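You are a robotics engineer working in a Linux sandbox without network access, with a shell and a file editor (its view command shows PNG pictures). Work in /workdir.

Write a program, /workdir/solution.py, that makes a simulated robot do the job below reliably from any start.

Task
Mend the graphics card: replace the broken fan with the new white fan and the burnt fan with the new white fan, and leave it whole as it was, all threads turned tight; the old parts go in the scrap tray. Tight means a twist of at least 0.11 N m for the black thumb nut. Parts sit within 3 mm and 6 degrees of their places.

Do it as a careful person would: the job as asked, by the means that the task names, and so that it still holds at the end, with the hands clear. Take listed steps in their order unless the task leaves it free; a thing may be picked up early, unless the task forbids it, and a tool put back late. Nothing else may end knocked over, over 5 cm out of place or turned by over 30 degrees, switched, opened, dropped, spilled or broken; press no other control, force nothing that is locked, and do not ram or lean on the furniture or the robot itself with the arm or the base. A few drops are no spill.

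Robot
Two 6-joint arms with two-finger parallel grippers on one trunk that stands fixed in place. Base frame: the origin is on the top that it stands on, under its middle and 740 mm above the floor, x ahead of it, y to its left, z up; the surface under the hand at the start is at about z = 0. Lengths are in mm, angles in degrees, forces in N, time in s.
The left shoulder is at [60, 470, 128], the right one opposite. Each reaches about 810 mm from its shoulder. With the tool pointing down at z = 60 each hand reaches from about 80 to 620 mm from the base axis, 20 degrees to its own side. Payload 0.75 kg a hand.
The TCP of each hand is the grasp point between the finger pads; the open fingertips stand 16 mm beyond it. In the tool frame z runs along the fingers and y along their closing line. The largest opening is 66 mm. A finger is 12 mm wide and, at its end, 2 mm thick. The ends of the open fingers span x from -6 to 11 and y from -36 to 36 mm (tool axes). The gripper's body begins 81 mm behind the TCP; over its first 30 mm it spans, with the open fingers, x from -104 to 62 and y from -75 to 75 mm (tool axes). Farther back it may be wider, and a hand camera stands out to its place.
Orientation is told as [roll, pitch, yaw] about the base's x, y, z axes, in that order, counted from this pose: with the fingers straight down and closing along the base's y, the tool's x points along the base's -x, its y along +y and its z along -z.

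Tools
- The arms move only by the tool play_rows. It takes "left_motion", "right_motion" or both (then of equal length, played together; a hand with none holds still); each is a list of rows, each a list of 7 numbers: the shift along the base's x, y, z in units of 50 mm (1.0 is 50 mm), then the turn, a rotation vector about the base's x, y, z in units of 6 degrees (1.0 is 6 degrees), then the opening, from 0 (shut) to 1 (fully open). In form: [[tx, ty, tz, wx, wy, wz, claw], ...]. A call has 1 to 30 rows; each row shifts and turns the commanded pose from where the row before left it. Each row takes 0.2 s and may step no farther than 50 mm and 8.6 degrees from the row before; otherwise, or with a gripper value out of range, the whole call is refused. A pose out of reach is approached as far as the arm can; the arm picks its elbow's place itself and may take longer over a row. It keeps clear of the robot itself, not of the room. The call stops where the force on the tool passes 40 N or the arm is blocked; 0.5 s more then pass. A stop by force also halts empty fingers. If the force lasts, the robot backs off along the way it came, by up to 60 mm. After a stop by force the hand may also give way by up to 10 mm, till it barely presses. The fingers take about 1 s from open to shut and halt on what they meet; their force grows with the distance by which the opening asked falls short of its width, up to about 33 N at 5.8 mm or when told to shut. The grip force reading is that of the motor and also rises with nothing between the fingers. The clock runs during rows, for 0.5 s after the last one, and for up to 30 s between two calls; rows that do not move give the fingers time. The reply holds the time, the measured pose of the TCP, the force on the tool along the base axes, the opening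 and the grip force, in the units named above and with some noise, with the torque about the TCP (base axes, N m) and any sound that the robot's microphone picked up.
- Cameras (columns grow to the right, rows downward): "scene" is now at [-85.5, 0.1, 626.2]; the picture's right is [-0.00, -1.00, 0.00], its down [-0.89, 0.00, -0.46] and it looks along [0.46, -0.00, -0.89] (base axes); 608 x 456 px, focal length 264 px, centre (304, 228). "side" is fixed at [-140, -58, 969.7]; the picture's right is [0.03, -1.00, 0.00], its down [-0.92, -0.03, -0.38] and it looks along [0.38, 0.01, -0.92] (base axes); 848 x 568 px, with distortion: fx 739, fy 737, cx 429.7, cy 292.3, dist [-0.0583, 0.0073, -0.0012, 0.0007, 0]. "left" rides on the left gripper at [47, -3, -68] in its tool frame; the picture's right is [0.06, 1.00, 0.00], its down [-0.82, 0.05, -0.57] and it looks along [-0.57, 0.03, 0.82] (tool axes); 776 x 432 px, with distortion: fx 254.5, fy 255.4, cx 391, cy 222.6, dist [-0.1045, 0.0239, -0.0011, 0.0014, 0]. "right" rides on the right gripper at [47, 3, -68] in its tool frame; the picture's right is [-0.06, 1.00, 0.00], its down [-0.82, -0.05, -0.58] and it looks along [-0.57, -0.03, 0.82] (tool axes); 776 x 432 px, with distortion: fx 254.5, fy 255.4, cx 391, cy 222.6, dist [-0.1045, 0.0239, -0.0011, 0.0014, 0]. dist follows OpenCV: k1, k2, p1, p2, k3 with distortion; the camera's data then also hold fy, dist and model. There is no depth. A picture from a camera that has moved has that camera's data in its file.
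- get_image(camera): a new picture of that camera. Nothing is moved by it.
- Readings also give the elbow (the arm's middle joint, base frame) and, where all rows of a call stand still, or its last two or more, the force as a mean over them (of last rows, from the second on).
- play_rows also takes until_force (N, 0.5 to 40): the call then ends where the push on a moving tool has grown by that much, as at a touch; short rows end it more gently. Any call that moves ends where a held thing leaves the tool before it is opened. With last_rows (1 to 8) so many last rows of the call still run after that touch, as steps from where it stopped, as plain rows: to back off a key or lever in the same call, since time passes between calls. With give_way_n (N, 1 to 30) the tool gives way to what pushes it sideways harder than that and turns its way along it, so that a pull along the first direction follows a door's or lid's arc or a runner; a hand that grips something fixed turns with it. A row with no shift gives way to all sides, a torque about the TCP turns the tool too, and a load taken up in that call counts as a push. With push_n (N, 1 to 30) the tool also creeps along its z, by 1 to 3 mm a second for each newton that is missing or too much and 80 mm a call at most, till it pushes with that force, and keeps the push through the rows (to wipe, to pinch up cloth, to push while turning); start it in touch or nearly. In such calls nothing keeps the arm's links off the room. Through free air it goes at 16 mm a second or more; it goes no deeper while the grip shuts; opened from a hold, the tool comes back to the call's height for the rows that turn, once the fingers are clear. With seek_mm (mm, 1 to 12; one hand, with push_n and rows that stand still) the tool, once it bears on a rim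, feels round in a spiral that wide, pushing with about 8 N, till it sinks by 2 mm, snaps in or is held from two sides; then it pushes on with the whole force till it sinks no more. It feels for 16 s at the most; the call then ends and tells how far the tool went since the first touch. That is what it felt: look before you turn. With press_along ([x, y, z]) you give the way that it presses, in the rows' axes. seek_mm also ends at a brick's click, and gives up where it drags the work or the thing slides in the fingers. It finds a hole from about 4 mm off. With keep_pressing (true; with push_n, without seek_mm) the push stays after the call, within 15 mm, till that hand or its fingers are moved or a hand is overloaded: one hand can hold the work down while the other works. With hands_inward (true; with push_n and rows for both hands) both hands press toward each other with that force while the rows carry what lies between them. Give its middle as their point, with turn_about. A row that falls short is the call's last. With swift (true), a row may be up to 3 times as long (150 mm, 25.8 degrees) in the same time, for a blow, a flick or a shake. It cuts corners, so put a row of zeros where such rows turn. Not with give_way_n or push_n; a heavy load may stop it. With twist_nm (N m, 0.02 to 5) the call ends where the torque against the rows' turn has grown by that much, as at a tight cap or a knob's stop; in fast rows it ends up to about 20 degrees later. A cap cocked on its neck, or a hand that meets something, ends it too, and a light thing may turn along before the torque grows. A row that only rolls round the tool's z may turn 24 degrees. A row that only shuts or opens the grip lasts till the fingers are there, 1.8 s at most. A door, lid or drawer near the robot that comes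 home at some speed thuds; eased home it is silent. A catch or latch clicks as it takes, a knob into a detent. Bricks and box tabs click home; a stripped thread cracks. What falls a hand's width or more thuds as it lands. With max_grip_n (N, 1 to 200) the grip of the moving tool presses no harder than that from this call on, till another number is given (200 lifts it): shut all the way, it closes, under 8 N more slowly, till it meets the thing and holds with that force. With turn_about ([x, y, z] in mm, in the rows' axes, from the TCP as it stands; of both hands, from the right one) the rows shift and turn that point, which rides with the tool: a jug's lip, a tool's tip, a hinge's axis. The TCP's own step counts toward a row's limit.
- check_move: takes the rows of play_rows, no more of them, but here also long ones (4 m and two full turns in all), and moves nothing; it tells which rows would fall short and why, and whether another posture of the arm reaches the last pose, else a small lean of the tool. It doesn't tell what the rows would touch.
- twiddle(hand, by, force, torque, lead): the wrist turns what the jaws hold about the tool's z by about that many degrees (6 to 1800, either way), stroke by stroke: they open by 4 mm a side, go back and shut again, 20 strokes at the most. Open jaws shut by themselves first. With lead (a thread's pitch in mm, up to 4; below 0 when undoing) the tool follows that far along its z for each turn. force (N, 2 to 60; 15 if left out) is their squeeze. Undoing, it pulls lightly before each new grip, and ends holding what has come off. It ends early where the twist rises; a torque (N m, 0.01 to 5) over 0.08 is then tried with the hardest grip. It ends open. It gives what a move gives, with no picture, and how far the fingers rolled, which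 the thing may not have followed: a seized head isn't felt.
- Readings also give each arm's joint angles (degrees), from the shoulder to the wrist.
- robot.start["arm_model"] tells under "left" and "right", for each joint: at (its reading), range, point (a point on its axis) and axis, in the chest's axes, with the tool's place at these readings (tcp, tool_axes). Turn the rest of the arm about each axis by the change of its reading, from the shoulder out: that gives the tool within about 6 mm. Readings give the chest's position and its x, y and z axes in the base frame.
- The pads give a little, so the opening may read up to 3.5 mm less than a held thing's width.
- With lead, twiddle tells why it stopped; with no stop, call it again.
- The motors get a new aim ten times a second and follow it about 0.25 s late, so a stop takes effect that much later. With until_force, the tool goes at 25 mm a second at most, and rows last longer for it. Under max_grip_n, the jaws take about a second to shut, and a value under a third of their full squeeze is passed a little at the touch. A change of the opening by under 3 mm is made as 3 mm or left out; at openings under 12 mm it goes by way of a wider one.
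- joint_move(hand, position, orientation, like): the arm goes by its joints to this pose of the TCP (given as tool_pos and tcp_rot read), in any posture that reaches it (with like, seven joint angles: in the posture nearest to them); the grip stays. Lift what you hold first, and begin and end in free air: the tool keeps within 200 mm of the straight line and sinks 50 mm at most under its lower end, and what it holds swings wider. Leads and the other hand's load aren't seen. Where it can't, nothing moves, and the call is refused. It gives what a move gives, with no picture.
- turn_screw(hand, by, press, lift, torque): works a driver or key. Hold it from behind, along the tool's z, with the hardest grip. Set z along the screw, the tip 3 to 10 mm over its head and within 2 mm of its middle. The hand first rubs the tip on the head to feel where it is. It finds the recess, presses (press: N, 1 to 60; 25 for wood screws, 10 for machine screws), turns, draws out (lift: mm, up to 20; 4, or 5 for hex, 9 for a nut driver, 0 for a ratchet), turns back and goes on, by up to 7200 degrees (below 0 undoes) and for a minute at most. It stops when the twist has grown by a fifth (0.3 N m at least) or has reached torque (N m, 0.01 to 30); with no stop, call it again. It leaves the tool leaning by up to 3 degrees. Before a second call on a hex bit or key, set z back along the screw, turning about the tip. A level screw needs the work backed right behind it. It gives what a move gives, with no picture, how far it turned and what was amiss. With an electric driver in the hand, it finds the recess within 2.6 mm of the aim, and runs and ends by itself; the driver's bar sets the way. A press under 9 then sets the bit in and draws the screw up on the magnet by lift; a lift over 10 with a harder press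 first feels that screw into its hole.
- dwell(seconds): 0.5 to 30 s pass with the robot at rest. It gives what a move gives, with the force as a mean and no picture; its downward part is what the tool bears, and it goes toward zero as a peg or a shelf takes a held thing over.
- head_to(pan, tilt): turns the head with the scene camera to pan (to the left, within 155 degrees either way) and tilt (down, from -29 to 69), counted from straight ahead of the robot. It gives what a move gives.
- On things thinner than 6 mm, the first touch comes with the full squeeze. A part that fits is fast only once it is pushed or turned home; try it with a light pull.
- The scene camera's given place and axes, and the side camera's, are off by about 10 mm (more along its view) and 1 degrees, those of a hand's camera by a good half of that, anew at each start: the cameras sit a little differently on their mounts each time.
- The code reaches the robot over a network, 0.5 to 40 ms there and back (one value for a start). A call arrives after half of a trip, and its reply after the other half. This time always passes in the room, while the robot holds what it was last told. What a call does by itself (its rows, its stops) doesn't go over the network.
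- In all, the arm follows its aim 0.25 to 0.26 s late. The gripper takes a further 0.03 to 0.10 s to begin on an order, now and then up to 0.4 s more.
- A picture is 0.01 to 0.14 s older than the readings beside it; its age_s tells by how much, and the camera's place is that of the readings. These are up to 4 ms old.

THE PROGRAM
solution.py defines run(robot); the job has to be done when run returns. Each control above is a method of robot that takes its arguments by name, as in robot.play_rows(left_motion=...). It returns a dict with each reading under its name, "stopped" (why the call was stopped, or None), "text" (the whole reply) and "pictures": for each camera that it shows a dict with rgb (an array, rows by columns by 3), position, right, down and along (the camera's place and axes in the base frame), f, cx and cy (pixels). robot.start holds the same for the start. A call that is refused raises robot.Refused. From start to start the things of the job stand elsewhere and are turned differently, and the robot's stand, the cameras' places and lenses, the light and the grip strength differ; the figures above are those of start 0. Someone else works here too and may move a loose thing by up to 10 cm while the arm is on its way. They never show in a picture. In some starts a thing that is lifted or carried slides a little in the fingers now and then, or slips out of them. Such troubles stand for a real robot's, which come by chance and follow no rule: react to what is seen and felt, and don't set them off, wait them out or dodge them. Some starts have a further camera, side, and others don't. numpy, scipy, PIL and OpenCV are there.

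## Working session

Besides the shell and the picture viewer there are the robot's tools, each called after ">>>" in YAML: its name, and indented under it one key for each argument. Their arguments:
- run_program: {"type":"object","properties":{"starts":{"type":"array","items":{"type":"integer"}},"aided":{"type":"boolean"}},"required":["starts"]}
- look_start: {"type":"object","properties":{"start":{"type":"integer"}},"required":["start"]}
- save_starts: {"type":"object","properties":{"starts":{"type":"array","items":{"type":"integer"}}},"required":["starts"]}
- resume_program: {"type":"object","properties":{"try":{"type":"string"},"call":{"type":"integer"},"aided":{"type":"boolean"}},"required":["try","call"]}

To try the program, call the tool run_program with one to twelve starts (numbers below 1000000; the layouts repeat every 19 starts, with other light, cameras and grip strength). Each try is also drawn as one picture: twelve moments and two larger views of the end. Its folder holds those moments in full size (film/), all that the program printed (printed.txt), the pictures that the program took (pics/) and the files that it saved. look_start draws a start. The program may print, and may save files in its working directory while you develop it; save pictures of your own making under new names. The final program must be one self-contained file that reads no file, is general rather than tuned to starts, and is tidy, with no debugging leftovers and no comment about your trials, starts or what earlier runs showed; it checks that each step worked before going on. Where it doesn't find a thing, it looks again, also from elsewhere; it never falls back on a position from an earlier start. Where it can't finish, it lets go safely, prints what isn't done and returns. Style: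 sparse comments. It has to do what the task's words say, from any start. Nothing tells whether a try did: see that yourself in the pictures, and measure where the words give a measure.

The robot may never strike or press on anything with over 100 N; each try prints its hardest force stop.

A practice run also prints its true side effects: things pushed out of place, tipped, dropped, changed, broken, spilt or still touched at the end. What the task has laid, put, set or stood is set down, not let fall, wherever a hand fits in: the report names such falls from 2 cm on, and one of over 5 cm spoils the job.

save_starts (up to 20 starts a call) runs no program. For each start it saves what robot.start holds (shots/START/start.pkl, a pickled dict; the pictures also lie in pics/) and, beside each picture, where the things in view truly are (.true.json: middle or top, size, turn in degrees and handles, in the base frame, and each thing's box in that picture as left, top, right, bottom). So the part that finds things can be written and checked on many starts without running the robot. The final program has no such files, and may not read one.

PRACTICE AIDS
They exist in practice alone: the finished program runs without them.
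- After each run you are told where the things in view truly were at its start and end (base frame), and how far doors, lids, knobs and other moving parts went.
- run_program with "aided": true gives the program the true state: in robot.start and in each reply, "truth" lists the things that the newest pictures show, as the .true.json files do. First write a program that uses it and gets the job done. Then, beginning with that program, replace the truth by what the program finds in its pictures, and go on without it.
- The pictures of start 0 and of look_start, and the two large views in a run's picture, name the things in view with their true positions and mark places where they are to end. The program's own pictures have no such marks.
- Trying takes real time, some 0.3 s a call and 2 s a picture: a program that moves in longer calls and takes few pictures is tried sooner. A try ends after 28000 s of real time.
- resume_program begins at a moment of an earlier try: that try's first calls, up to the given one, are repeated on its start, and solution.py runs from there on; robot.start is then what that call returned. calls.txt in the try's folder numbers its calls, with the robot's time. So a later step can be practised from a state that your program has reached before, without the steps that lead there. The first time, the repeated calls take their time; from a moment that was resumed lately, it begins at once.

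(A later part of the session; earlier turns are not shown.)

```bash
cd /workdir && ls -la . src && cat src/a_geom.py src/b_vision.py
```

```text
.:
total 136
drwxr-xr-x  8 agent agent  4096 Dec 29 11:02 .
drwxr-xr-x 22 root  root   4096 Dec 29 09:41 ..
-rw-r--r--  1 agent agent  3527 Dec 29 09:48 base.py
-rw-r--r--  1 agent agent  1742 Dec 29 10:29 cams10.pkl
-rw-r--r--  1 agent agent 14924 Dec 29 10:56 core.py
-rw-r--r--  1 agent agent   654 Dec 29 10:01 dev.py
-rw-r--r--  1 agent agent   718 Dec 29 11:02 dev2.py
-rw-r--r--  1 agent agent  6821 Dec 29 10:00 fing.pkl
-rw-r--r--  1 agent agent  1077 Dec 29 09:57 fing1.py
-rw-r--r--  1 agent agent  2253 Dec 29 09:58 fing2.py
-rw-r--r--  1 agent agent  6866 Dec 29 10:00 fing3.pkl
-rw-r--r--  1 agent agent  3262 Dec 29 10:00 fing3.py
-rw-r--r--  1 agent agent  1538 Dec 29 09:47 kin.py
-rw-r--r--  1 agent agent   849 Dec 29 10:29 ortho.py
drwxr-xr-x  2 agent agent  4096 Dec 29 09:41 pics
drwxr-xr-x 15 agent agent  4096 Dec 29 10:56 runs
-rw-r--r--  1 agent agent   919 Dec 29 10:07 sheet.py
drwxr-xr-x 21 agent agent  4096 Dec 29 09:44 shots
-rw-r--r--  1 agent agent 16742 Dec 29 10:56 solution.py
drwxr-xr-x  2 agent agent  4096 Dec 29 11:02 src
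drwxr-xr-x  3 agent agent  4096 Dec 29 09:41 start0
-rw-r--r--  1 agent agent    39 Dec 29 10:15 t1.py
-rw-r--r--  1 agent agent  1818 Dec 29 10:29 t2.py
drwxr-xr-x  2 agent agent  4096 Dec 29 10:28 v
-rw-r--r--  1 agent agent  2564 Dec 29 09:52 vis.py

src:
total 28
drwxr-xr-x 2 agent agent 4096 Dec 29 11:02 .
drwxr-xr-x 8 agent agent 4096 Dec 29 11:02 ..
-rw-r--r-- 1 agent agent 1852 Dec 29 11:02 a_geom.py
-rw-r--r-- 1 agent agent 7834 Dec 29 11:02 b_vision.py
-rw-r--r-- 1 agent agent 5970 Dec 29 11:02 c_things.py
"""Mends the graphics card: nuts and shroud off, two fans swapped, shroud and nuts on again.

Lengths are in mm and angles in degrees. A thing's frame lies in the middle of its underside.
"""
import itertools

import cv2
import numpy as np
from scipy import ndimage
from scipy.spatial.transform import Rotation

DOWN = np.diag([-1., 1., -1.])
JOINTS = [0, 1, 3, 4, 5, 6]
TIP = 15.
HAND = 200.
REACH = 582.
SEATS = (-58, 0, 58)
STUDS = (-99, 99)
SEAT_Z, SHROUD_Z, NUT_Z, STUD_TOP = 48., 54., 63., 72.


class Trouble(Exception):
    """A step did not work out."""


# ---------------------------------------------------------------- geometry

def rot(vector):
    return Rotation.from_rotvec(np.radians(vector)).as_matrix()


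def pose(R, p):
    T = np.eye(4)
    T[:3, :3], T[:3, 3] = R, p
    return T


def inv(T):
    return pose(T[:3, :3].T, -T[:3, :3].T @ T[:3, 3])


def apply(T, points):
    return np.asarray(points, float) @ T[:3, :3].T + T[:3, 3]


def twist(x):
    return pose(rot(x[3:]), x[:3])


def flat(x, y, z=0., yaw=0.):
    return twist([x, y, z, 0, 0, yaw])


def up(T, by):
    return flat(0, 0, by) @ T


def down(p, yaw=0., pitch=0.):
    return pose(rot([0, 0, yaw]) @ rot([0, pitch, 0]) @ DOWN, p)


def diff(A, B=np.eye(4)):
    turn = Rotation.from_matrix(A[:3, :3] @ B[:3, :3].T).as_rotvec()
    return np.r_[A[:3, 3] - B[:3, 3], np.degrees(turn)]


def heading(T):
    return np.degrees(np.arctan2(-T[0, 1], T[1, 1]))


def slant(T):
    return np.degrees(np.arccos(min(1., abs(T[2, 2]))))


def level(T):
    return flat(*T[:3, 3], heading(T))


def apart(A, B):
    return np.hypot(*(A - B)[:2, 3])


def wrap(angle, period=360.):
    return (angle + period / 2) % period - period / 2


def box(x, y, half_x, half_y):
    """Signed distance from a rectangle."""
    return np.maximum(abs(x) - half_x, abs(y) - half_y)


# ---------------------------------------------------------------- pictures

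def sample(image, uv, border=cv2.BORDER_REPLICATE):
    uv = np.clip(uv, -1e4, 1e4).astype(np.float32)
    return cv2.remap(image, uv[..., 0], uv[..., 1], cv2.INTER_LINEAR, borderMode=border)


def ramp(x, low, high):
    return np.clip((x - low) / (high - low), 0, 1)


def redness(rgb):
    r, g, b = np.moveaxis(rgb, -1, 0)
    return ramp((r - g - 1.5 * abs(g - b)) / (r + g + b + 30), .02, .12)


def blueness(rgb):
    return (rgb[..., 2] - rgb[..., 0]) / (rgb.sum(-1) + 30)


def brightness(rgb):
    return np.log(rgb.max(-1) + 15)


def dotness(rgb, step):
    """Small bright spots with dark all round: the screws in a fan's corners."""
    light = cv2.GaussianBlur(np.log(rgb.mean(-1) + 15), (0, 0), .5 / step)
    a = np.arange(-np.ceil(4 / step), np.ceil(4 / step) + 1) * step
    circle = abs(np.hypot(*np.meshgrid(a, a)) - 3.3) < step / 2
    return ramp(light - cv2.dilate(light, circle.astype(np.uint8)), 0, .25)


class View:
    def __init__(self, picture):
        self.rgb = np.asarray(picture['rgb'], np.float32)
        self.f = np.array([picture['f'], picture.get('fy', picture['f'])], float)
        self.c = np.array([picture['cx'], picture['cy']], float)
        self.dist = np.array(picture.get('dist', np.zeros(5)), float)
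        axes = np.array([picture['right'], picture['down'], picture['along']]).T
        self.T = pose(Rotation.from_matrix(axes).as_matrix(), picture['position'])
        self.free = np.ones(self.rgb.shape[:2], np.float32)

    def project(self, P):
        z = np.maximum(P[..., 2], 1e-3)
        x, y = P[..., 0] / z, P[..., 1] / z
        k1, k2, p1, p2, k3 = self.dist
        r2 = np.minimum(x * x + y * y, 9)
        d = 1 + r2 * (k1 + r2 * (k2 + r2 * k3))
        return self.c + self.f * np.stack([x * d + 2 * p1 * x * y + p2 * (r2 + 2 * x * x),
                                           y * d + p1 * (r2 + 2 * y * y) + 2 * p2 * x * y], -1)

    def read(self, X, x, y, z):
        """Colours at points of the frame X, and whether they are in sight."""
        P = apply(X, np.stack(np.broadcast_arrays(x, y, z), -1))
        uv = self.project(P)
        return sample(self.rgb, uv), (sample(self.free, uv, cv2.BORDER_CONSTANT) > .99) & (P[..., 2] > 10)

    def hide(self, outline):
        mask = np.zeros(self.free.shape, np.uint8)
        cv2.fillPoly(mask, [np.round(np.clip(outline, -3000, 3000)).astype(np.int32)], 1)
        self.free[cv2.dilate(mask, np.ones((7, 7), np.uint8)) > 0] = 0

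    def normals(self, X, E):
        P = apply(X, E[:, :3])
        uv = self.project(P)
        along = self.project(P + .2 * E[:, 3:6] @ X[:3, :3].T) - uv
        along /= np.linalg.norm(along, axis=1)[:, None] + 1e-9
        across = along[:, ::-1] * [1, -1]
        outward = self.project(P + .2 * E[:, 6:9] @ X[:3, :3].T) - uv
        return uv, across * np.where((across * outward).sum(1) < 0, -1, 1)[:, None], along


# Edge points are rows of place, direction and outward normal.

def line(a, b, normal, step=3.):
    a, b = np.array(a, float), np.array(b, float)
    length = np.linalg.norm(b - a)
    n = max(1, round(length / step))
    places = a + (np.arange(n)[:, None] + .5) / n * (b - a)
    return np.hstack([places, np.tile((b - a) / length, (n, 1)), np.tile(normal, (n, 1))])


def ring(centre, radius, sign=1, n=36):
    a = np.arange(n) * 2 * np.pi / n
    out = np.c_[np.cos(a), np.sin(a), 0 * a]
    return np.hstack([centre + radius * out, np.cross([0, 0, 1], out), sign * out])


def moved(T, E):
    return np.hstack([apply(T, E[:, :3]), E[:, 3:6] @ T[:3, :3].T, E[:, 6:] @ T[:3, :3].T])


def facing(X, E):
    return ((inv(X)[:3, 3] - E[:, :3]) * E[:, 6:]).sum(1)


def silhouette(X, half_x, half_y, top, corner):
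    """Outline of a box: its top edges, and its bottom edges on the sides that face the camera."""
    x, y = half_x - corner, half_y - corner
    E = np.vstack([line([-x, s * half_y, top], [x, s * half_y, top], [0, s, 0]) for s in (-1, 1)]
                  + [line([s * half_x, -y, top], [s * half_x, y, top], [s, 0, 0]) for s in (-1, 1)])
    E[facing(X, E) > 0, 2] = 0
    return E


def steepest(channel, uv, across, along, reach):
    """Offset and slope of the steepest fall of the channel along each normal."""
    d = np.arange(-reach - 1.5, reach + 1.51, .5)
    profile = sum(sample(channel, uv[:, None] + d[:, None] * across[:, None] + k * along[:, None]) for k in (-1, 0, 1))
    slope = -ndimage.gaussian_filter1d(profile, 1.5, axis=1, order=1, mode='nearest') * 2 / 3
    score = slope * np.exp(-.5 * (d / (reach + 1)) ** 2)
    score[:, 1:-1] *= (slope[:, 1:-1] >= slope[:, 2:]) & (slope[:, 1:-1] >= slope[:, :-2])
    k, i = np.arange(len(uv)), score[:, 2:-2].argmax(1) + 2
    a, b, c = slope[k, i - 1], slope[k, i], slope[k, i + 1]
    return d[i] + .25 * np.clip((a - c) / np.minimum(a - 2 * b + c, -1e-6), -1, 1), b * (score[k, i] > 0)


def fit(view, place, edges, P, reaches):
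    """Fits the model's pose in the camera, place(x), to the picture; x has the prior 0 with covariance P.

    Returns x, its covariance, the number of edge points found and their share of those in sight.
    """
    prior, x = np.linalg.inv(P), np.zeros(len(P))
    for reach in reaches:
        X = place(x)
        parts, in_sight = [], 0
        for channel, E in edges(view, X):
            uv, across, along = view.normals(X, E)
            seen = view.read(X, *E[None, :, :3].transpose(2, 0, 1))[1][0]
            d, slope = steepest(channel, uv, across, along, reach)
            parts.append(np.hstack([E[:, :3], uv + across * d[:, None], across])[seen & (slope > 2.5)])
            in_sight += seen.sum()
        points, found, across = np.hsplit(np.vstack(parts), [3, 5])
        if len(points) < 8:
            return x, P, 0, 0.

        def residual(x):
            return ((view.project(apply(place(x), points)) - found) * across).sum(1)

        r = residual(x)
        J = np.array([(residual(x + d) - r) * 100 for d in np.eye(len(x)) * .01]).T
        dx = np.zeros(len(x))
        for scale in np.geomspace(max(reach / 2, .6), max(reach / 8, .5), 6):
            w = (1 + ((r + J @ dx) / scale) ** 2) ** -1.5 / max(.8, reach / 3) ** 2
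            H = J.T @ (w[:, None] * J) + prior
            dx = -np.linalg.solve(H, J.T @ (w * r) + prior @ x)
        x = x + dx
    good = int((abs(residual(x)) < 1).sum())
    return x, np.linalg.inv(H), good, good / in_sight


def match(view, X, pattern, span, turns, step):
    """Slides and turns a pattern in the frame X; returns its best places as (score, pose in that frame)."""
    top, radius, evidence, template = pattern
    k, n = int(np.ceil(radius / step)), int(span / step)
    grid = np.arange(-n - k, n + k + 1) * step
    rgb, seen = view.read(X, grid[:, None], grid, top)
    seen = seen.astype(np.float32)
    shown = evidence(rgb, step).astype(np.float32) * seen
    x, y = np.meshgrid(grid[n:-n], grid[n:-n], indexing='ij')
    scores = []
    for turn in np.radians(turns):
        weights = template(x * np.cos(turn) + y * np.sin(turn), y * np.cos(turn) - x * np.sin(turn))
        score = 0
        for sign in (1, -1):
            mask = (weights * sign > 0).astype(np.float32)
            if mask.any():
                total, share = (cv2.matchTemplate(m, mask / mask.sum(), cv2.TM_CCORR) for m in (shown, seen))
                score = score + np.where(share > .25, sign * total / np.maximum(share, .25), -9) - .15 * (1 - share)
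        scores.append(score)
    best, turn = np.max(scores, 0), np.asarray(turns)[np.argmax(scores, 0)]
    peaks = np.argwhere((best == ndimage.maximum_filter(best, k | 1)) & (best > 0))
    found = [(best[i, j], flat((i - n) * step, (j - n) * step, 0, turn[i, j])) for i, j in peaks]
    return sorted(found, key=lambda item: -item[0])
```

```bash
cd /workdir && cat src/c_things.py dev2.py
```

```text
# ---------------------------------------------------------------- the things

def band(distance, inner, outer):
    """Template: 1 inside a shape and -1 in a band round it."""
    return 1. * (distance < 0) - ((distance > inner) & (distance < outer))


def screw_edges(view, fans):
    E = np.vstack([ring([x, y, 12], 1.9, 1, 10) for x in (-20.5, 20.5) for y in (-20.5, 20.5)])
    return view.rgb.mean(2), np.vstack([moved(T, E) for T in fans])


def screw_template(x, y):
    return 1. * (np.hypot(abs(x) - 20.5, abs(y) - 20.5) < 1.2)


class Thing:
    """near and far: patterns for a hand's camera and the head's, as (height, radius, evidence, template)."""
    period, step, turn_step = 180, 2., 2
    spread = (20, 20, 1.5, .3, .3, 10)
    reaches = (12, 8, 5, 3, 2)
    least = 50

    def __init__(self, name, T=None):
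        self.name, self.T = name, T

    @property
    def far(self):
        return self.near

    def turns(self, limit):
        n = int(min(limit, self.period / 2) / self.turn_step)
        return np.arange(-n, n + 1) * self.turn_step

    def is_it(self, view, X):
        return True


class Shroud(Thing):
    size, width, grip_z = (108, 29, 9), 58, 1.8
    near = (9, 125, lambda rgb, step: redness(rgb),
            lambda x, y: band(np.maximum(box(x, y, 107, 28), 23 - np.hypot(np.minimum(abs(x), abs(abs(x) - 58)), y)), 3, 12))

    def edges(self, view, X):
        E = np.vstack([line([s * 108, a, 9], [s * 108, a + 13, 9], [s, 0, 0]) for s in (-1, 1) for a in (-25, 12)]
                      + [ring([x, 0, 9], 22, -1) for x in SEATS])
        sides = silhouette(X, 108, 29, 9, 4)
        red = view.rgb @ np.float32([1, -.5, -.5])
        return [(red, np.vstack([sides[sides[:, 7] != 0], E[facing(X, E) < 3]]))]


class Card(Thing):
    """The card in its clamp, seen by its shroud or, when that is off, by the fans in their seats."""
    size = (145, 60, 81)
    spread = (20, 20, .1, .03, .03, 10)

    def __init__(self):
        super().__init__('graphics card')
        self.covered = True
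        self.fans = {x: flat(x, 0, SEAT_Z) for x in SEATS}

    step = property(lambda self: 2. if self.covered else .8)
    turn_step = property(lambda self: 2 if self.covered else 1)
    reaches = property(lambda self: (16, 10, 6, 3, 2) if self.covered else (4, 3, 2, 2))
    least = property(lambda self: 50 if self.covered else 30)

    @property
    def near(self):
        if self.covered:
            return (NUT_Z,) + Shroud.near[1:]
        return SEAT_Z + 12, 86, dotness, lambda x, y: sum(screw_template(x - seat, y) for seat in self.fans)

    @property
    def far(self):
        if self.covered:
            return self.near
        return (SEAT_Z, 140, lambda rgb, step: ramp(-blueness(rgb), -.1, -.02) - redness(rgb),
                lambda x, y: band(box(x, y, 105, 26), 16, 30))

    def edges(self, view, X):
        if self.covered:
            lift = flat(0, 0, SHROUD_Z)
            return [(channel, moved(lift, E)) for channel, E in Shroud.edges(self, view, X @ lift)]
        side = line([-2.4, 5, 60], [2.4, 5, 60], [0, 1, 0], 1.2)
        E = np.vstack([moved(flat(x, 0, 0, a), side) for x in STUDS for a in range(0, 360, 60)])
        brass = view.rgb @ np.float32([.5, .5, -1])
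        return [screw_edges(view, self.fans.values()), (brass, E[facing(X, E) < 0])]


class Fan(Thing):
    size, width, grip_z = (25, 25, 12), 50, 3.5
    period, step, turn_step = 90, .7, 3
    spread = (20, 20, 4, 1.5, 1.5, 10)
    reaches = (4, 3, 2, 2)
    least = 24
    near = (12, 32, dotness, screw_template)

    def __init__(self, name, T, new):
        super().__init__(name, T)
        self.new = new

    @property
    def far(self):
        if self.new:
            return 12, 30, lambda rgb, step: np.log(rgb.min(-1) + 15) / 1.5, lambda x, y: band(np.hypot(x, y) - 13, 9, 14)
        return 8, 46, lambda rgb, step: -brightness(rgb), lambda x, y: band(np.hypot(x, y) - 27, 10, 18) * (np.hypot(x, y) > 12)

    def edges(self, view, X):
        return [screw_edges(view, [np.eye(4)])]

    def is_it(self, view, X):
        return (hub_tint(view, X) < .05) == self.new


def around(view, X, radii, z):
    a = np.radians(np.arange(0, 360, 5.))
    r = np.array(radii, float)[:, None]
    return (a,) + view.read(X, r * np.cos(a), r * np.sin(a), z)


def hub_tint(view, X):
    """How much warmer a fan's hub is in colour than the steel screws in its corners."""
    hub = np.median(around(view, X, [7.5], 11.5)[1][0], 0)
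    return blueness(view.white) - blueness(hub)


def blade_phase(view, X):
    """Direction of one of the seven blades, in the fan's frame."""
    a, rgb, _ = around(view, X, [13, 15, 17, 19], 7)
    light = np.clip(rgb.mean(-1) / np.percentile(rgb.mean(-1), 50), 0, 1).mean(0)
    return np.degrees(np.angle((light * np.exp(7j * a)).sum())) / 7


class Nut(Thing):
    size, width, grip_z = (9, 9, 18), 18, 6.5
    period, step = 0, 1.
    spread = (20, 20, 2, .05, .05, .05)
    reaches = (5, 3, 2, 2)
    least = 18
    near = (13, 22, lambda rgb, step: -brightness(rgb), lambda x, y: band(np.hypot(x, y) - 8, 6, 12))

    def edges(self, view, X):
        rings = np.array([ring([0, 0, z], r) for r, z in ((8.8, 18), (8.8, 6), (6.3, 0))])
        eye = inv(X)[:3, 3]
        out = ((rings[..., :2] - eye[:2]) * rings[..., 6:8]).sum(-1) / (eye[2] - rings[..., 2])
        return [(-view.rgb.max(2), rings[out.argmax(0), np.arange(rings.shape[1])])]


class Tray(Thing):
    def __init__(self, name, size, red):
        super().__init__(name)
        self.size, self.red = size, red
        shade = redness if red else lambda rgb: ramp(-blueness(rgb), -.1, -.02) - redness(rgb)
        self.near = (size[2] / 2, 122, lambda rgb, step: shade(rgb), lambda x, y: band(box(x, y, size[0] - 3, size[1] - 3), 8, 20))

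    def edges(self, view, X):
        weights = [1, -.5, -.5] if self.red else [1, 0, -1]
        return [(view.rgb @ np.float32(weights), silhouette(X, *self.size, 8))]


import pickle, json, glob, time
for f in sorted(glob.glob('/workdir/src/[a-x]_*.py')): exec(compile(open(f).read(), f, 'exec'))
np.set_printoptions(precision=2,suppress=True,linewidth=200)
def start(n): return pickle.load(open(f'/workdir/shots/{n}/start.pkl','rb'))
def true(n): return json.load(open(f'/workdir/shots/{n}/pics/000_side.true.json'))['things']
def draw(v, X, E, scale=2, col=(0,255,0), im=None):
    if im is None: im = cv2.resize(v.rgb[...,::-1].astype(np.uint8), None, fx=scale, fy=scale, interpolation=cv2.INTER_CUBIC)
    for p in (v.project(apply(X, E[:,:3]))+.5)*scale-.5:
        if abs(p).max()<5000: cv2.circle(im, tuple(int(round(x*16)) for x in p), 14, col, -1, cv2.LINE_AA, 4)
    return im
```

```bash
cd /workdir && cat core.py
```

```text
import numpy as np, cv2, pickle, time
from scipy import ndimage as ndi
from scipy.spatial.transform import Rotation as Rot
np.set_printoptions(precision=2,suppress=True,linewidth=200)
LOG = []
def save(): pickle.dump(LOG, open('log.pkl','wb'))

R0 = np.diag([-1., 1., -1.])
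JOINTS = [0, 1, 3, 4, 5, 6]
TIP = 15.0
def rv(v): return Rot.from_rotvec(v).as_matrix()
def lg(R): return Rot.from_matrix(R).as_rotvec()
def pose(R, p):
    T = np.eye(4); T[:3,:3] = R; T[:3,3] = p; return T
def inv(T): return pose(T[:3,:3].T, -T[:3,:3].T @ T[:3,3])
def app(T, P): return np.asarray(P, float) @ T[:3,:3].T + T[:3,3]
def flat(x, y, z=0., yaw=0.): return pose(rv([0,0,np.radians(yaw)]), [x,y,z])
def twist(x): return pose(rv(np.radians(x[3:])), x[:3])
def six(T): return np.r_[T[:3,3], np.degrees(lg(T[:3,:3]))]
def diff(A, B): return np.r_[A[:3,3]-B[:3,3], np.degrees(lg(A[:3,:3] @ B[:3,:3].T))]
def down(p, yaw=0, pitch=0):
    return pose(rv([0,0,np.radians(yaw)]) @ rv([0,np.radians(pitch),0]) @ R0, p)
def read_pose(r, h):
    return pose(Rot.from_euler('xyz', r[h+'_tcp_rot'], degrees=True).as_matrix() @ R0, r[h+'_tool_pos'])
def between(A, B, step=30, turn=7):
    d = diff(B, A)
    n = int(max(1, np.ceil(np.linalg.norm(d[:3])/step), np.ceil(np.linalg.norm(d[3:])/turn)))
    return [pose(rv(np.radians(d[3:])*k/n) @ A[:3,:3], A[:3,3]+d[:3]*k/n) for k in range(1, n+1)]

class Kin:
    def __init__(s, start, h):
        m = start['arm_model'][h]
        s.at = np.array(m['at'])[JOINTS]; s.pt = np.array(m['point'])[JOINTS] + start['chest position']
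        s.ax = np.array(m['axis'])[JOINTS]; s.ax /= np.linalg.norm(s.ax, axis=1)[:, None]
        s.rng = np.array(m['range'])[JOINTS]
        s.T0 = pose(Rot.from_matrix(np.array(m['tool_axes']).T).as_matrix(), np.array(m['tcp']) + start['chest position'])
    def fk(s, q, jac=False):
        T = np.eye(4); A = []; P = []
        for a, p, R in zip(s.ax, s.pt, rv(s.ax*np.radians(q - s.at)[:, None])):
            A.append(T[:3,:3] @ a); P.append(T[:3,:3] @ p + T[:3,3])
            T = T @ pose(R, p - R @ p)
        T = T @ s.T0
        if not jac: return T
        A = np.array(A); P = np.array(P)
        return T, np.vstack([np.radians(np.cross(A, T[:3,3]-P).T), A.T])
    def ik(s, T, q):
        q = np.array(q, float)
        for _ in range(40):
            F, Jm = s.fk(q, True)
            d = np.linalg.solve(Jm, diff(T, F)); q += d / max(1, abs(d).max()/15)
            if abs(d).max() < 1e-3: break
        return q

class View:
    def __init__(s, pic):
        s.rgb = np.asarray(pic['rgb']); s.im = s.rgb.astype(np.float32)
        s.f = np.array([pic['f'], pic.get('fy', pic['f'])], float); s.c = np.array([pic['cx'], pic['cy']], float)
        s.dist = np.array(pic.get('dist', np.zeros(5)), float)
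        s.T = pose(Rot.from_matrix(np.array([pic['right'], pic['down'], pic['along']]).T).as_matrix(), pic['position'])
        s.free = np.ones(s.im.shape[:2], np.float32)
    def proj(s, P):
        z = np.maximum(P[...,2], 1e-3); x = P[...,0]/z; y = P[...,1]/z
        k1,k2,p1,p2,k3 = s.dist; r2 = np.minimum(x*x+y*y, 9); d = 1+r2*(k1+r2*(k2+r2*k3))
        return np.stack([x*d+2*p1*x*y+p2*(r2+2*x*x), y*d+p1*(r2+2*y*y)+2*p2*x*y], -1)*s.f+s.c
    def ray(s, uv):
        uv = np.asarray(uv, float); n = (uv-s.c)/s.f; P = np.concatenate([n, np.ones_like(n[...,:1])], -1)
        for _ in range(25): P[...,:2] += (uv-s.proj(P))/s.f
        return P
def seg(a, b, n, step=3):
    a, b = np.array(a, float), np.array(b, float); L = np.linalg.norm(b-a); k = max(1, int(round(L/step)))
    u = (np.arange(k)+.5)/k
    return np.hstack([a+u[:,None]*(b-a), np.tile((b-a)/L, (k,1)), np.tile(n, (k,1))])
def ring(c, r, sign=1, k=36):
    a = np.arange(k)*2*np.pi/k; n = np.c_[np.cos(a), np.sin(a), 0*a]
    return np.hstack([np.array(c)+r*n, np.c_[-n[:,1], n[:,0], 0*a], sign*n])
def sample(im, uv, border=cv2.BORDER_REPLICATE):
    uv = np.clip(uv, -1e4, 1e4).astype(np.float32)
    return cv2.remap(im, uv[...,0], uv[...,1], cv2.INTER_LINEAR, borderMode=border)
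def normals(v, X, E):
    P = app(X, E[:,:3]); uv = v.proj(P)
    t = v.proj(P+.2*E[:,3:6]@X[:3,:3].T)-uv; t /= np.linalg.norm(t, axis=1)[:,None]+1e-9
    n = np.c_[t[:,1], -t[:,0]]
    o = v.proj(P+.2*E[:,6:9]@X[:3,:3].T)-uv
    return uv, n*np.where((n*o).sum(1) < 0, -1, 1)[:,None], t
def search(ch, uv, n, t, R):
    d = np.arange(-R-1.5, R+1.51, .5)
    prof = sum(sample(ch, uv[:,None]+d[None,:,None]*n[:,None]+k*t[:,None]) for k in (-1,0,1))/3
    g = -ndi.gaussian_filter1d(prof, 1.5, axis=1, order=1, mode='nearest')*2
    sc = g*np.exp(-.5*(d/(R+1))**2)
    sc[:,1:-1] *= (g[:,1:-1] >= g[:,2:]) & (g[:,1:-1] >= g[:,:-2])
    i = sc[:,2:-2].argmax(1)+2; k = np.arange(len(uv))
    a, b, c = g[k,i-1], g[k,i], g[k,i+1]
    return d[i]+.25*np.clip((a-c)/np.minimum(a-2*b+c, -1e-6), -1, 1), np.where(sc[k,i] > 0, b, 0)

def fit(v, place, edges, x, x0, info, reach=(10, 6, 3, 2)):
    """place(x): pose of the model in the camera; edges(X): list of (channel, edge points, least slope)."""
    x = np.array(x, float); out = {}
    for R in reach:
        X = place(x); P = []; m = []; N = []; tried = 0
        for ch, E, thr in edges(X):
            if not len(E): continue
            uv, n, t = normals(v, X, E)
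            vis = (sample(v.free, uv[None], cv2.BORDER_CONSTANT)[0] > .99) & (app(X, E[:,:3])[:,2] > 10)
            d, g = search(ch, uv, n, t, R); ok = vis & (g > thr); tried += vis.sum()
            P.append(E[ok,:3]); m.append((uv+n*d[:,None])[ok]); N.append(n[ok])
        P, m, N = np.vstack(P), np.vstack(m), np.vstack(N)
        if len(P) < 8: return x, dict(n=0, share=0., H=info)
        res = lambda x: ((v.proj(app(place(x), P))-m)*N).sum(1)
        r = res(x); Jm = np.array([(res(x+d)-r)*100 for d in np.eye(len(x))*.01]).T; dx = np.zeros(len(x))
        for c in np.geomspace(max(R/2, .6), max(R/8, .5), 6):
            W = 1/(1+((r+Jm@dx)/c)**2)**1.5/max(1.2, R/2)**2
            H = Jm.T@(W[:,None]*Jm)+info
            dx = -np.linalg.solve(H, Jm.T@(W*r)+info@(x-x0))
        x += dx
    r = res(x); good = abs(r) < 1
    return x, dict(n=int(good.sum()), share=good.sum()/max(tried, 1), H=H, med=np.median(abs(r)), m=m, good=good)

def finger_edges(w):
    E = np.vstack([seg([8.54,2.16,14],[15.74,18.0,-22],[1,0,.5],1.6), seg([6.5,.04,15.12],[.5,-.06,14.9],[0,-.2,1],.75), seg([-2.23,.15,13],[-23.28,6.02,-45],[-1,0,0],2)])
    E[:,1] += w/2
    return np.vstack([E, E*np.tile([1,-1,1],3)])
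def calibrate(v, M0, w=66):
    E = finger_edges(w); ch = v.im.max(2)
    soft = cv2.GaussianBlur(np.clip(ch, 40, 100), (0,0), 2.)
    uv, n, t = normals(v, inv(M0), E)
    g = np.stack(np.meshgrid(np.arange(-12,12.1), np.arange(-12,12.1), np.arange(-20,20.1,2)), -1).reshape(-1,3)
    U = v.proj(app(inv(M0), E[:,:3])[None]+g[:,None])
    x = np.r_[-g[(sample(soft, U+3*n)-sample(soft, U-3*n)).mean(1).argmax()], 0, 0, 0]
    x, q = fit(v, lambda x: inv(M0@twist(x)), lambda X: [(-ch, E, 4)], x, np.zeros(6), np.diag(1/np.array([4,4,7,.5,.5,.5])**2), (6,3,2,2))
    return M0@twist(x), q
def finger_mask(v, M, w):
    free = np.ones(v.im.shape[:2], np.uint8)
    rim = np.array([[-30,8,-62],[-1.5,0,15],[8.4,0,15.2],[8.4,1.8,15.2],[18.5,24,-36],[22,45,-45],[20,70,-60]])+[0,w/2,0]
    for sg in (1,-1):
        uv = v.proj(app(inv(M), np.vstack([np.linspace(a,b,6) for a,b in zip(rim,rim[1:])])*[1,sg,1]))
        uv = np.vstack([uv, [uv[-1,0]+sg*600, uv[-1,1]], [uv[-1,0]+sg*600, 900], [uv[0,0], 900]])
        cv2.fillPoly(free, [np.round(np.clip(uv,-3000,3000)).astype(np.int32)], 0)
    return cv2.erode(free, np.ones((9,9),np.uint8), borderValue=0).astype(np.float32)

class Arm:
    BAND = np.array([.36, .66, .33, .06, .06, .45])
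    SCATTER = np.array([.1, .12, .18, .06, .06, .15])
    def __init__(s, robot, h):
        s.robot, s.h = robot, h
        s.kin = Kin(robot.start, h); s.take(robot.start); s.cmd = s.T.copy(); s.u = s.q.copy(); s.g = 1.
        s.M0 = inv(s.T) @ View(robot.start['pictures'][h]).T; s.M = s.M0
        s.fr = np.c_[np.zeros(6), s.BAND]
        s.frP = np.array([np.diag([a, .3*b])**2 for a, b in zip([.15,.4,.3,.1,.1,.15], s.BAND)])
        s.off = np.zeros(6); s.P = np.diag(np.array([1,1.5,1.5,2.5,2.5,3])**2); s.q_fix = s.q
    def take(s, r):
        s.r = r; s.T = read_pose(r, s.h); s.q = s.kin.ik(s.T, np.array(r[s.h+'_joint angles'])[JOINTS])
        s.width = r[s.h+'_grip_width']; return r
    def at(s): return s.kin.fk(s.q+s.off)
    def lead(s, q, way=0):
        sag = s.kin.fk(q, True)[1][2]*[0, .11, .14, 0, 0, 0]
        return sag+s.fr[:,0]+way*s.fr[:,1]
    def learn(s, way):
        miss = s.u-s.q-s.lead(s.q, way)
        for j in np.flatnonzero(abs(way) > .99):
            h = np.array([1, way[j]]); P = s.frP[j]; P[0,0] += (.3*s.SCATTER[j])**2
            k = P@h/(h@P@h+s.SCATTER[j]**2)
            s.fr[j] += k*miss[j]; s.frP[j] = P-np.outer(k, h@P)
    def play(s, us, g=None, **kw):
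        """us: joint aims, one a row; g: one opening or one for each row."""
        rows = []; q0 = s.q
        for u, s.g in zip(us, np.broadcast_to(s.g if g is None else g, len(us))):
            T = s.kin.fk(u)
            rows.append([float(x) for x in np.r_[diff(T, s.cmd)/[50,50,50,6,6,6], s.g]]); s.cmd = T; s.u = u.copy()
        for i in range(0, len(rows), 30):
            r = s.take(s.robot.play_rows(**{s.h+'_motion': rows[i:i+30]}, **kw))
            if r['stopped']:
                print('STOPPED', r['stopped']); s.cmd = s.T.copy(); s.u = s.q.copy(); s.frP[:,0,0] += .2**2; break
        s.frP[:,0,0] += (.006*abs(s.q-q0)[:5].max())**2
        return r
    def grip(s, g, **kw): return s.play([s.u], g, **kw)
    def move(s, T, g=None, step=30, free=True, **kw):
        q = s.q; us = []; F = s.at()
        for P in between(F, T, step, 6.5):
            p = s.kin.ik(P, q+s.off)-s.off
            way = np.clip((p-q)/.05, -1, 1); q = p
            us.append(p+s.lead(p, way))
        r = s.play(us+us[-1:], g, **kw)
        if free and not r['stopped']: s.learn(way)
        return r
    def plan(s, T, z, dz, tilt):
        """The joint step to T that leaves as many of the sticky joints alone as it can."""
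        F, Jm = s.kin.fk(s.q+s.off, True); arm = F[:3,2]*z
        e = diff(T@flat(0,0,z), F@flat(0,0,z)); Jm[:3] += np.radians(np.cross(Jm[3:].T, arm).T)
        W = np.array([20, 20, 1/dz, 1/tilt, 1/tilt, 10])
        for big in ([], [1], [0], [2], [0,1], [1,2], [0,2], [0,1,2]):
            use = big+[3,4,5]; dq = np.zeros(6)
            dq[use] = np.linalg.lstsq(W[:,None]*Jm[:,use], W*e, rcond=None)[0]
            left = e-Jm@dq
            if abs(left[2]) < dz and np.hypot(*left[3:5]) < tilt and np.hypot(*left[:2]) < .1: break
        return dq, big, e
    def nudge(s, dq, rows=2, free=True, g=None, **kw):
        way = np.sign(dq)*(abs(dq) > [.01,.01,.01,.02,.02,.15])
        rest = np.clip(s.u-s.q-s.lead(s.q), -s.fr[:,1]/2, s.fr[:,1]/2)*(way == 0)
        base = s.q+s.lead(s.q+dq, way)+rest
        us = [base+dq*k for k in np.linspace(0, 1, rows)] if rows > 2 else [base+dq]*2
        r = s.play(us, g, **kw)
        if free and not r['stopped']: s.learn(way)
        return r
    def settle(s, T, z=TIP, dxy=.4, dz=.8, tilt=1., yaw=.5, n=8):
        for i in range(n):
            dq, big, e = s.plan(T, z, dz, tilt)
            if not big and np.hypot(*e[:2]) < dxy and abs(e[5]) < yaw: break
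            if abs(dq).max() > 4: s.move(T, step=15)
            else: s.nudge(dq)
        print('   settle', i, -s.plan(T, z, dz, tilt)[2], 'fr', s.fr.T.ravel())
    def relax(s, **kw): return s.play([s.q+s.lead(s.q)], **kw)
    def sink(s, by, z=TIP, **kw):
        """Straight down (up if below 0) by the shoulder and wrist alone; returns how far it went."""
        F = s.at(); T = flat(0, 0, -by)@F
        s.nudge(s.plan(T, z, .05, 9)[0], rows=2+int(abs(by)/2.5), free=False, **kw)
        return F[2,3]-s.at()[2,3]
    def roll(s, by, **kw):
        n = int(np.ceil(abs(by)/23.5)); d = np.r_[0,0,0,0,0,by]
        return s.play([s.u+d*k/n for k in range(1,n+1)], **kw)
    def jump(s, T):
        e = Rot.from_matrix(T[:3,:3]@R0).as_euler('xyz', degrees=True)
        s.take(s.robot.joint_move(hand=s.h, position=[float(x) for x in T[:3,3]], orientation=[float(x) for x in e])); s.cmd = T.copy(); s.u = s.kin.ik(T, s.q)
    def snap(s, tag=''):
        p = s.robot.get_image(camera=s.h); v = View(p['pictures'][s.h])
        v.free = finger_mask(v, s.M, s.width)
        LOG.append(dict(tag=tag, h=s.h, pic=p['pictures'][s.h], T=s.T.copy(), q=s.q.copy(), w=s.width, truth=p.get('truth'), M=s.M, off=s.off.copy(), P=s.P.copy(), at=s.at()))
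        return v
    def fix(s, v, C, edges, reach=(10,6,3,2)):
        P = s.P+np.diag(np.array([.1,.1,.1,.3,.3,.3])**2+(.01*abs(s.q-s.q_fix)[:5].max())**2)
        x, q = fit(v, lambda x: inv(s.kin.fk(s.q+x)@s.M)@C, edges, s.off, s.off, np.linalg.inv(P), reach)
        old = s.at(); s.off = x; s.P = np.linalg.inv(q['H']); s.q_fix = s.q
        LOG[-1]['at'] = s.at()
        print('   fix', q['n'], '%.2f %.2f'%(q['share'], q['med']), 'off', s.off, 'jump', diff(s.at(), old))
        return q

def facing(X, E):
    return ((inv(X)[:3,3]-E[:,:3])*E[:,6:9]).sum(1)
def shroud_edges(v):
    red = v.im[...,0]-.5*(v.im[...,1]+v.im[...,2])
    sides = np.vstack([seg([-104,y,63],[104,y,63],[0,np.sign(y),0]) for y in (-29,29)])
    rest = np.vstack([seg([x,a,63],[x,b,63],[np.sign(x),0,0]) for x in (-108,108) for a,b in ((-25,-12),(12,25))]+[ring([x,0,63],22,-1) for x in (-58,0,58)])
    def edges(X):
        A = sides.copy(); A[facing(X, A) > 0, 2] = 54
        return [(red, np.vstack([A, rest[facing(X, rest) < 3]]), 6)]
    return edges
def brief(r,h):
    print('  ', r['time_s'], r['stopped'], r[h+'_tool_pos'], r[h+'_tcp_rot'], r[h+'_ft_force'], r[h+'_moment'], r[h+'_grip_width'], r[h+'_finger_force'], ' | '.join(l for l in r['text'].split('\n') if not l.startswith(('left','right','chest','head','time_s'))))
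def run(robot):
    try: main(robot)
    finally: save()
def things(r=None, key='nut'): 
    t = (r or LOG[-1]).get('truth'); t = t['things'] if isinstance(t, dict) else t
    return [(x['name'], x.get('centre'), x.get('yaw'), x.get('tilt')) for x in t or [] if key in x['name']]
def keep(*arms):
    for x in arms: LOG.append(dict(tag='state',h=x.h,st={k:v for k,v in x.__dict__.items() if k not in('robot','kin')}))
def restore(robot, run, n=0):
    class F: start = pickle.load(open(f'/workdir/shots/{n}/start.pkl','rb'))
    out = {}
    for l in pickle.load(open(f'/workdir/runs/{run}/log.pkl','rb')):
        if l['tag']=='state':
            a = Arm(F, l['h']); a.__dict__.update(l['st']); a.robot = robot; out[l['h']] = a
    return out['left'], out['right']
def dots(x=0, z=0): return np.vstack([ring([x+a,b,z], 1.95, 1, 10) for a in (-20.5,20.5) for b in (-20.5,20.5)])
def dot_edges(v, xs, z=60):
    E = np.vstack([dots(x, z) for x in xs]); ch = v.im.mean(2)
    return lambda X: [(ch, E, 6)]
```

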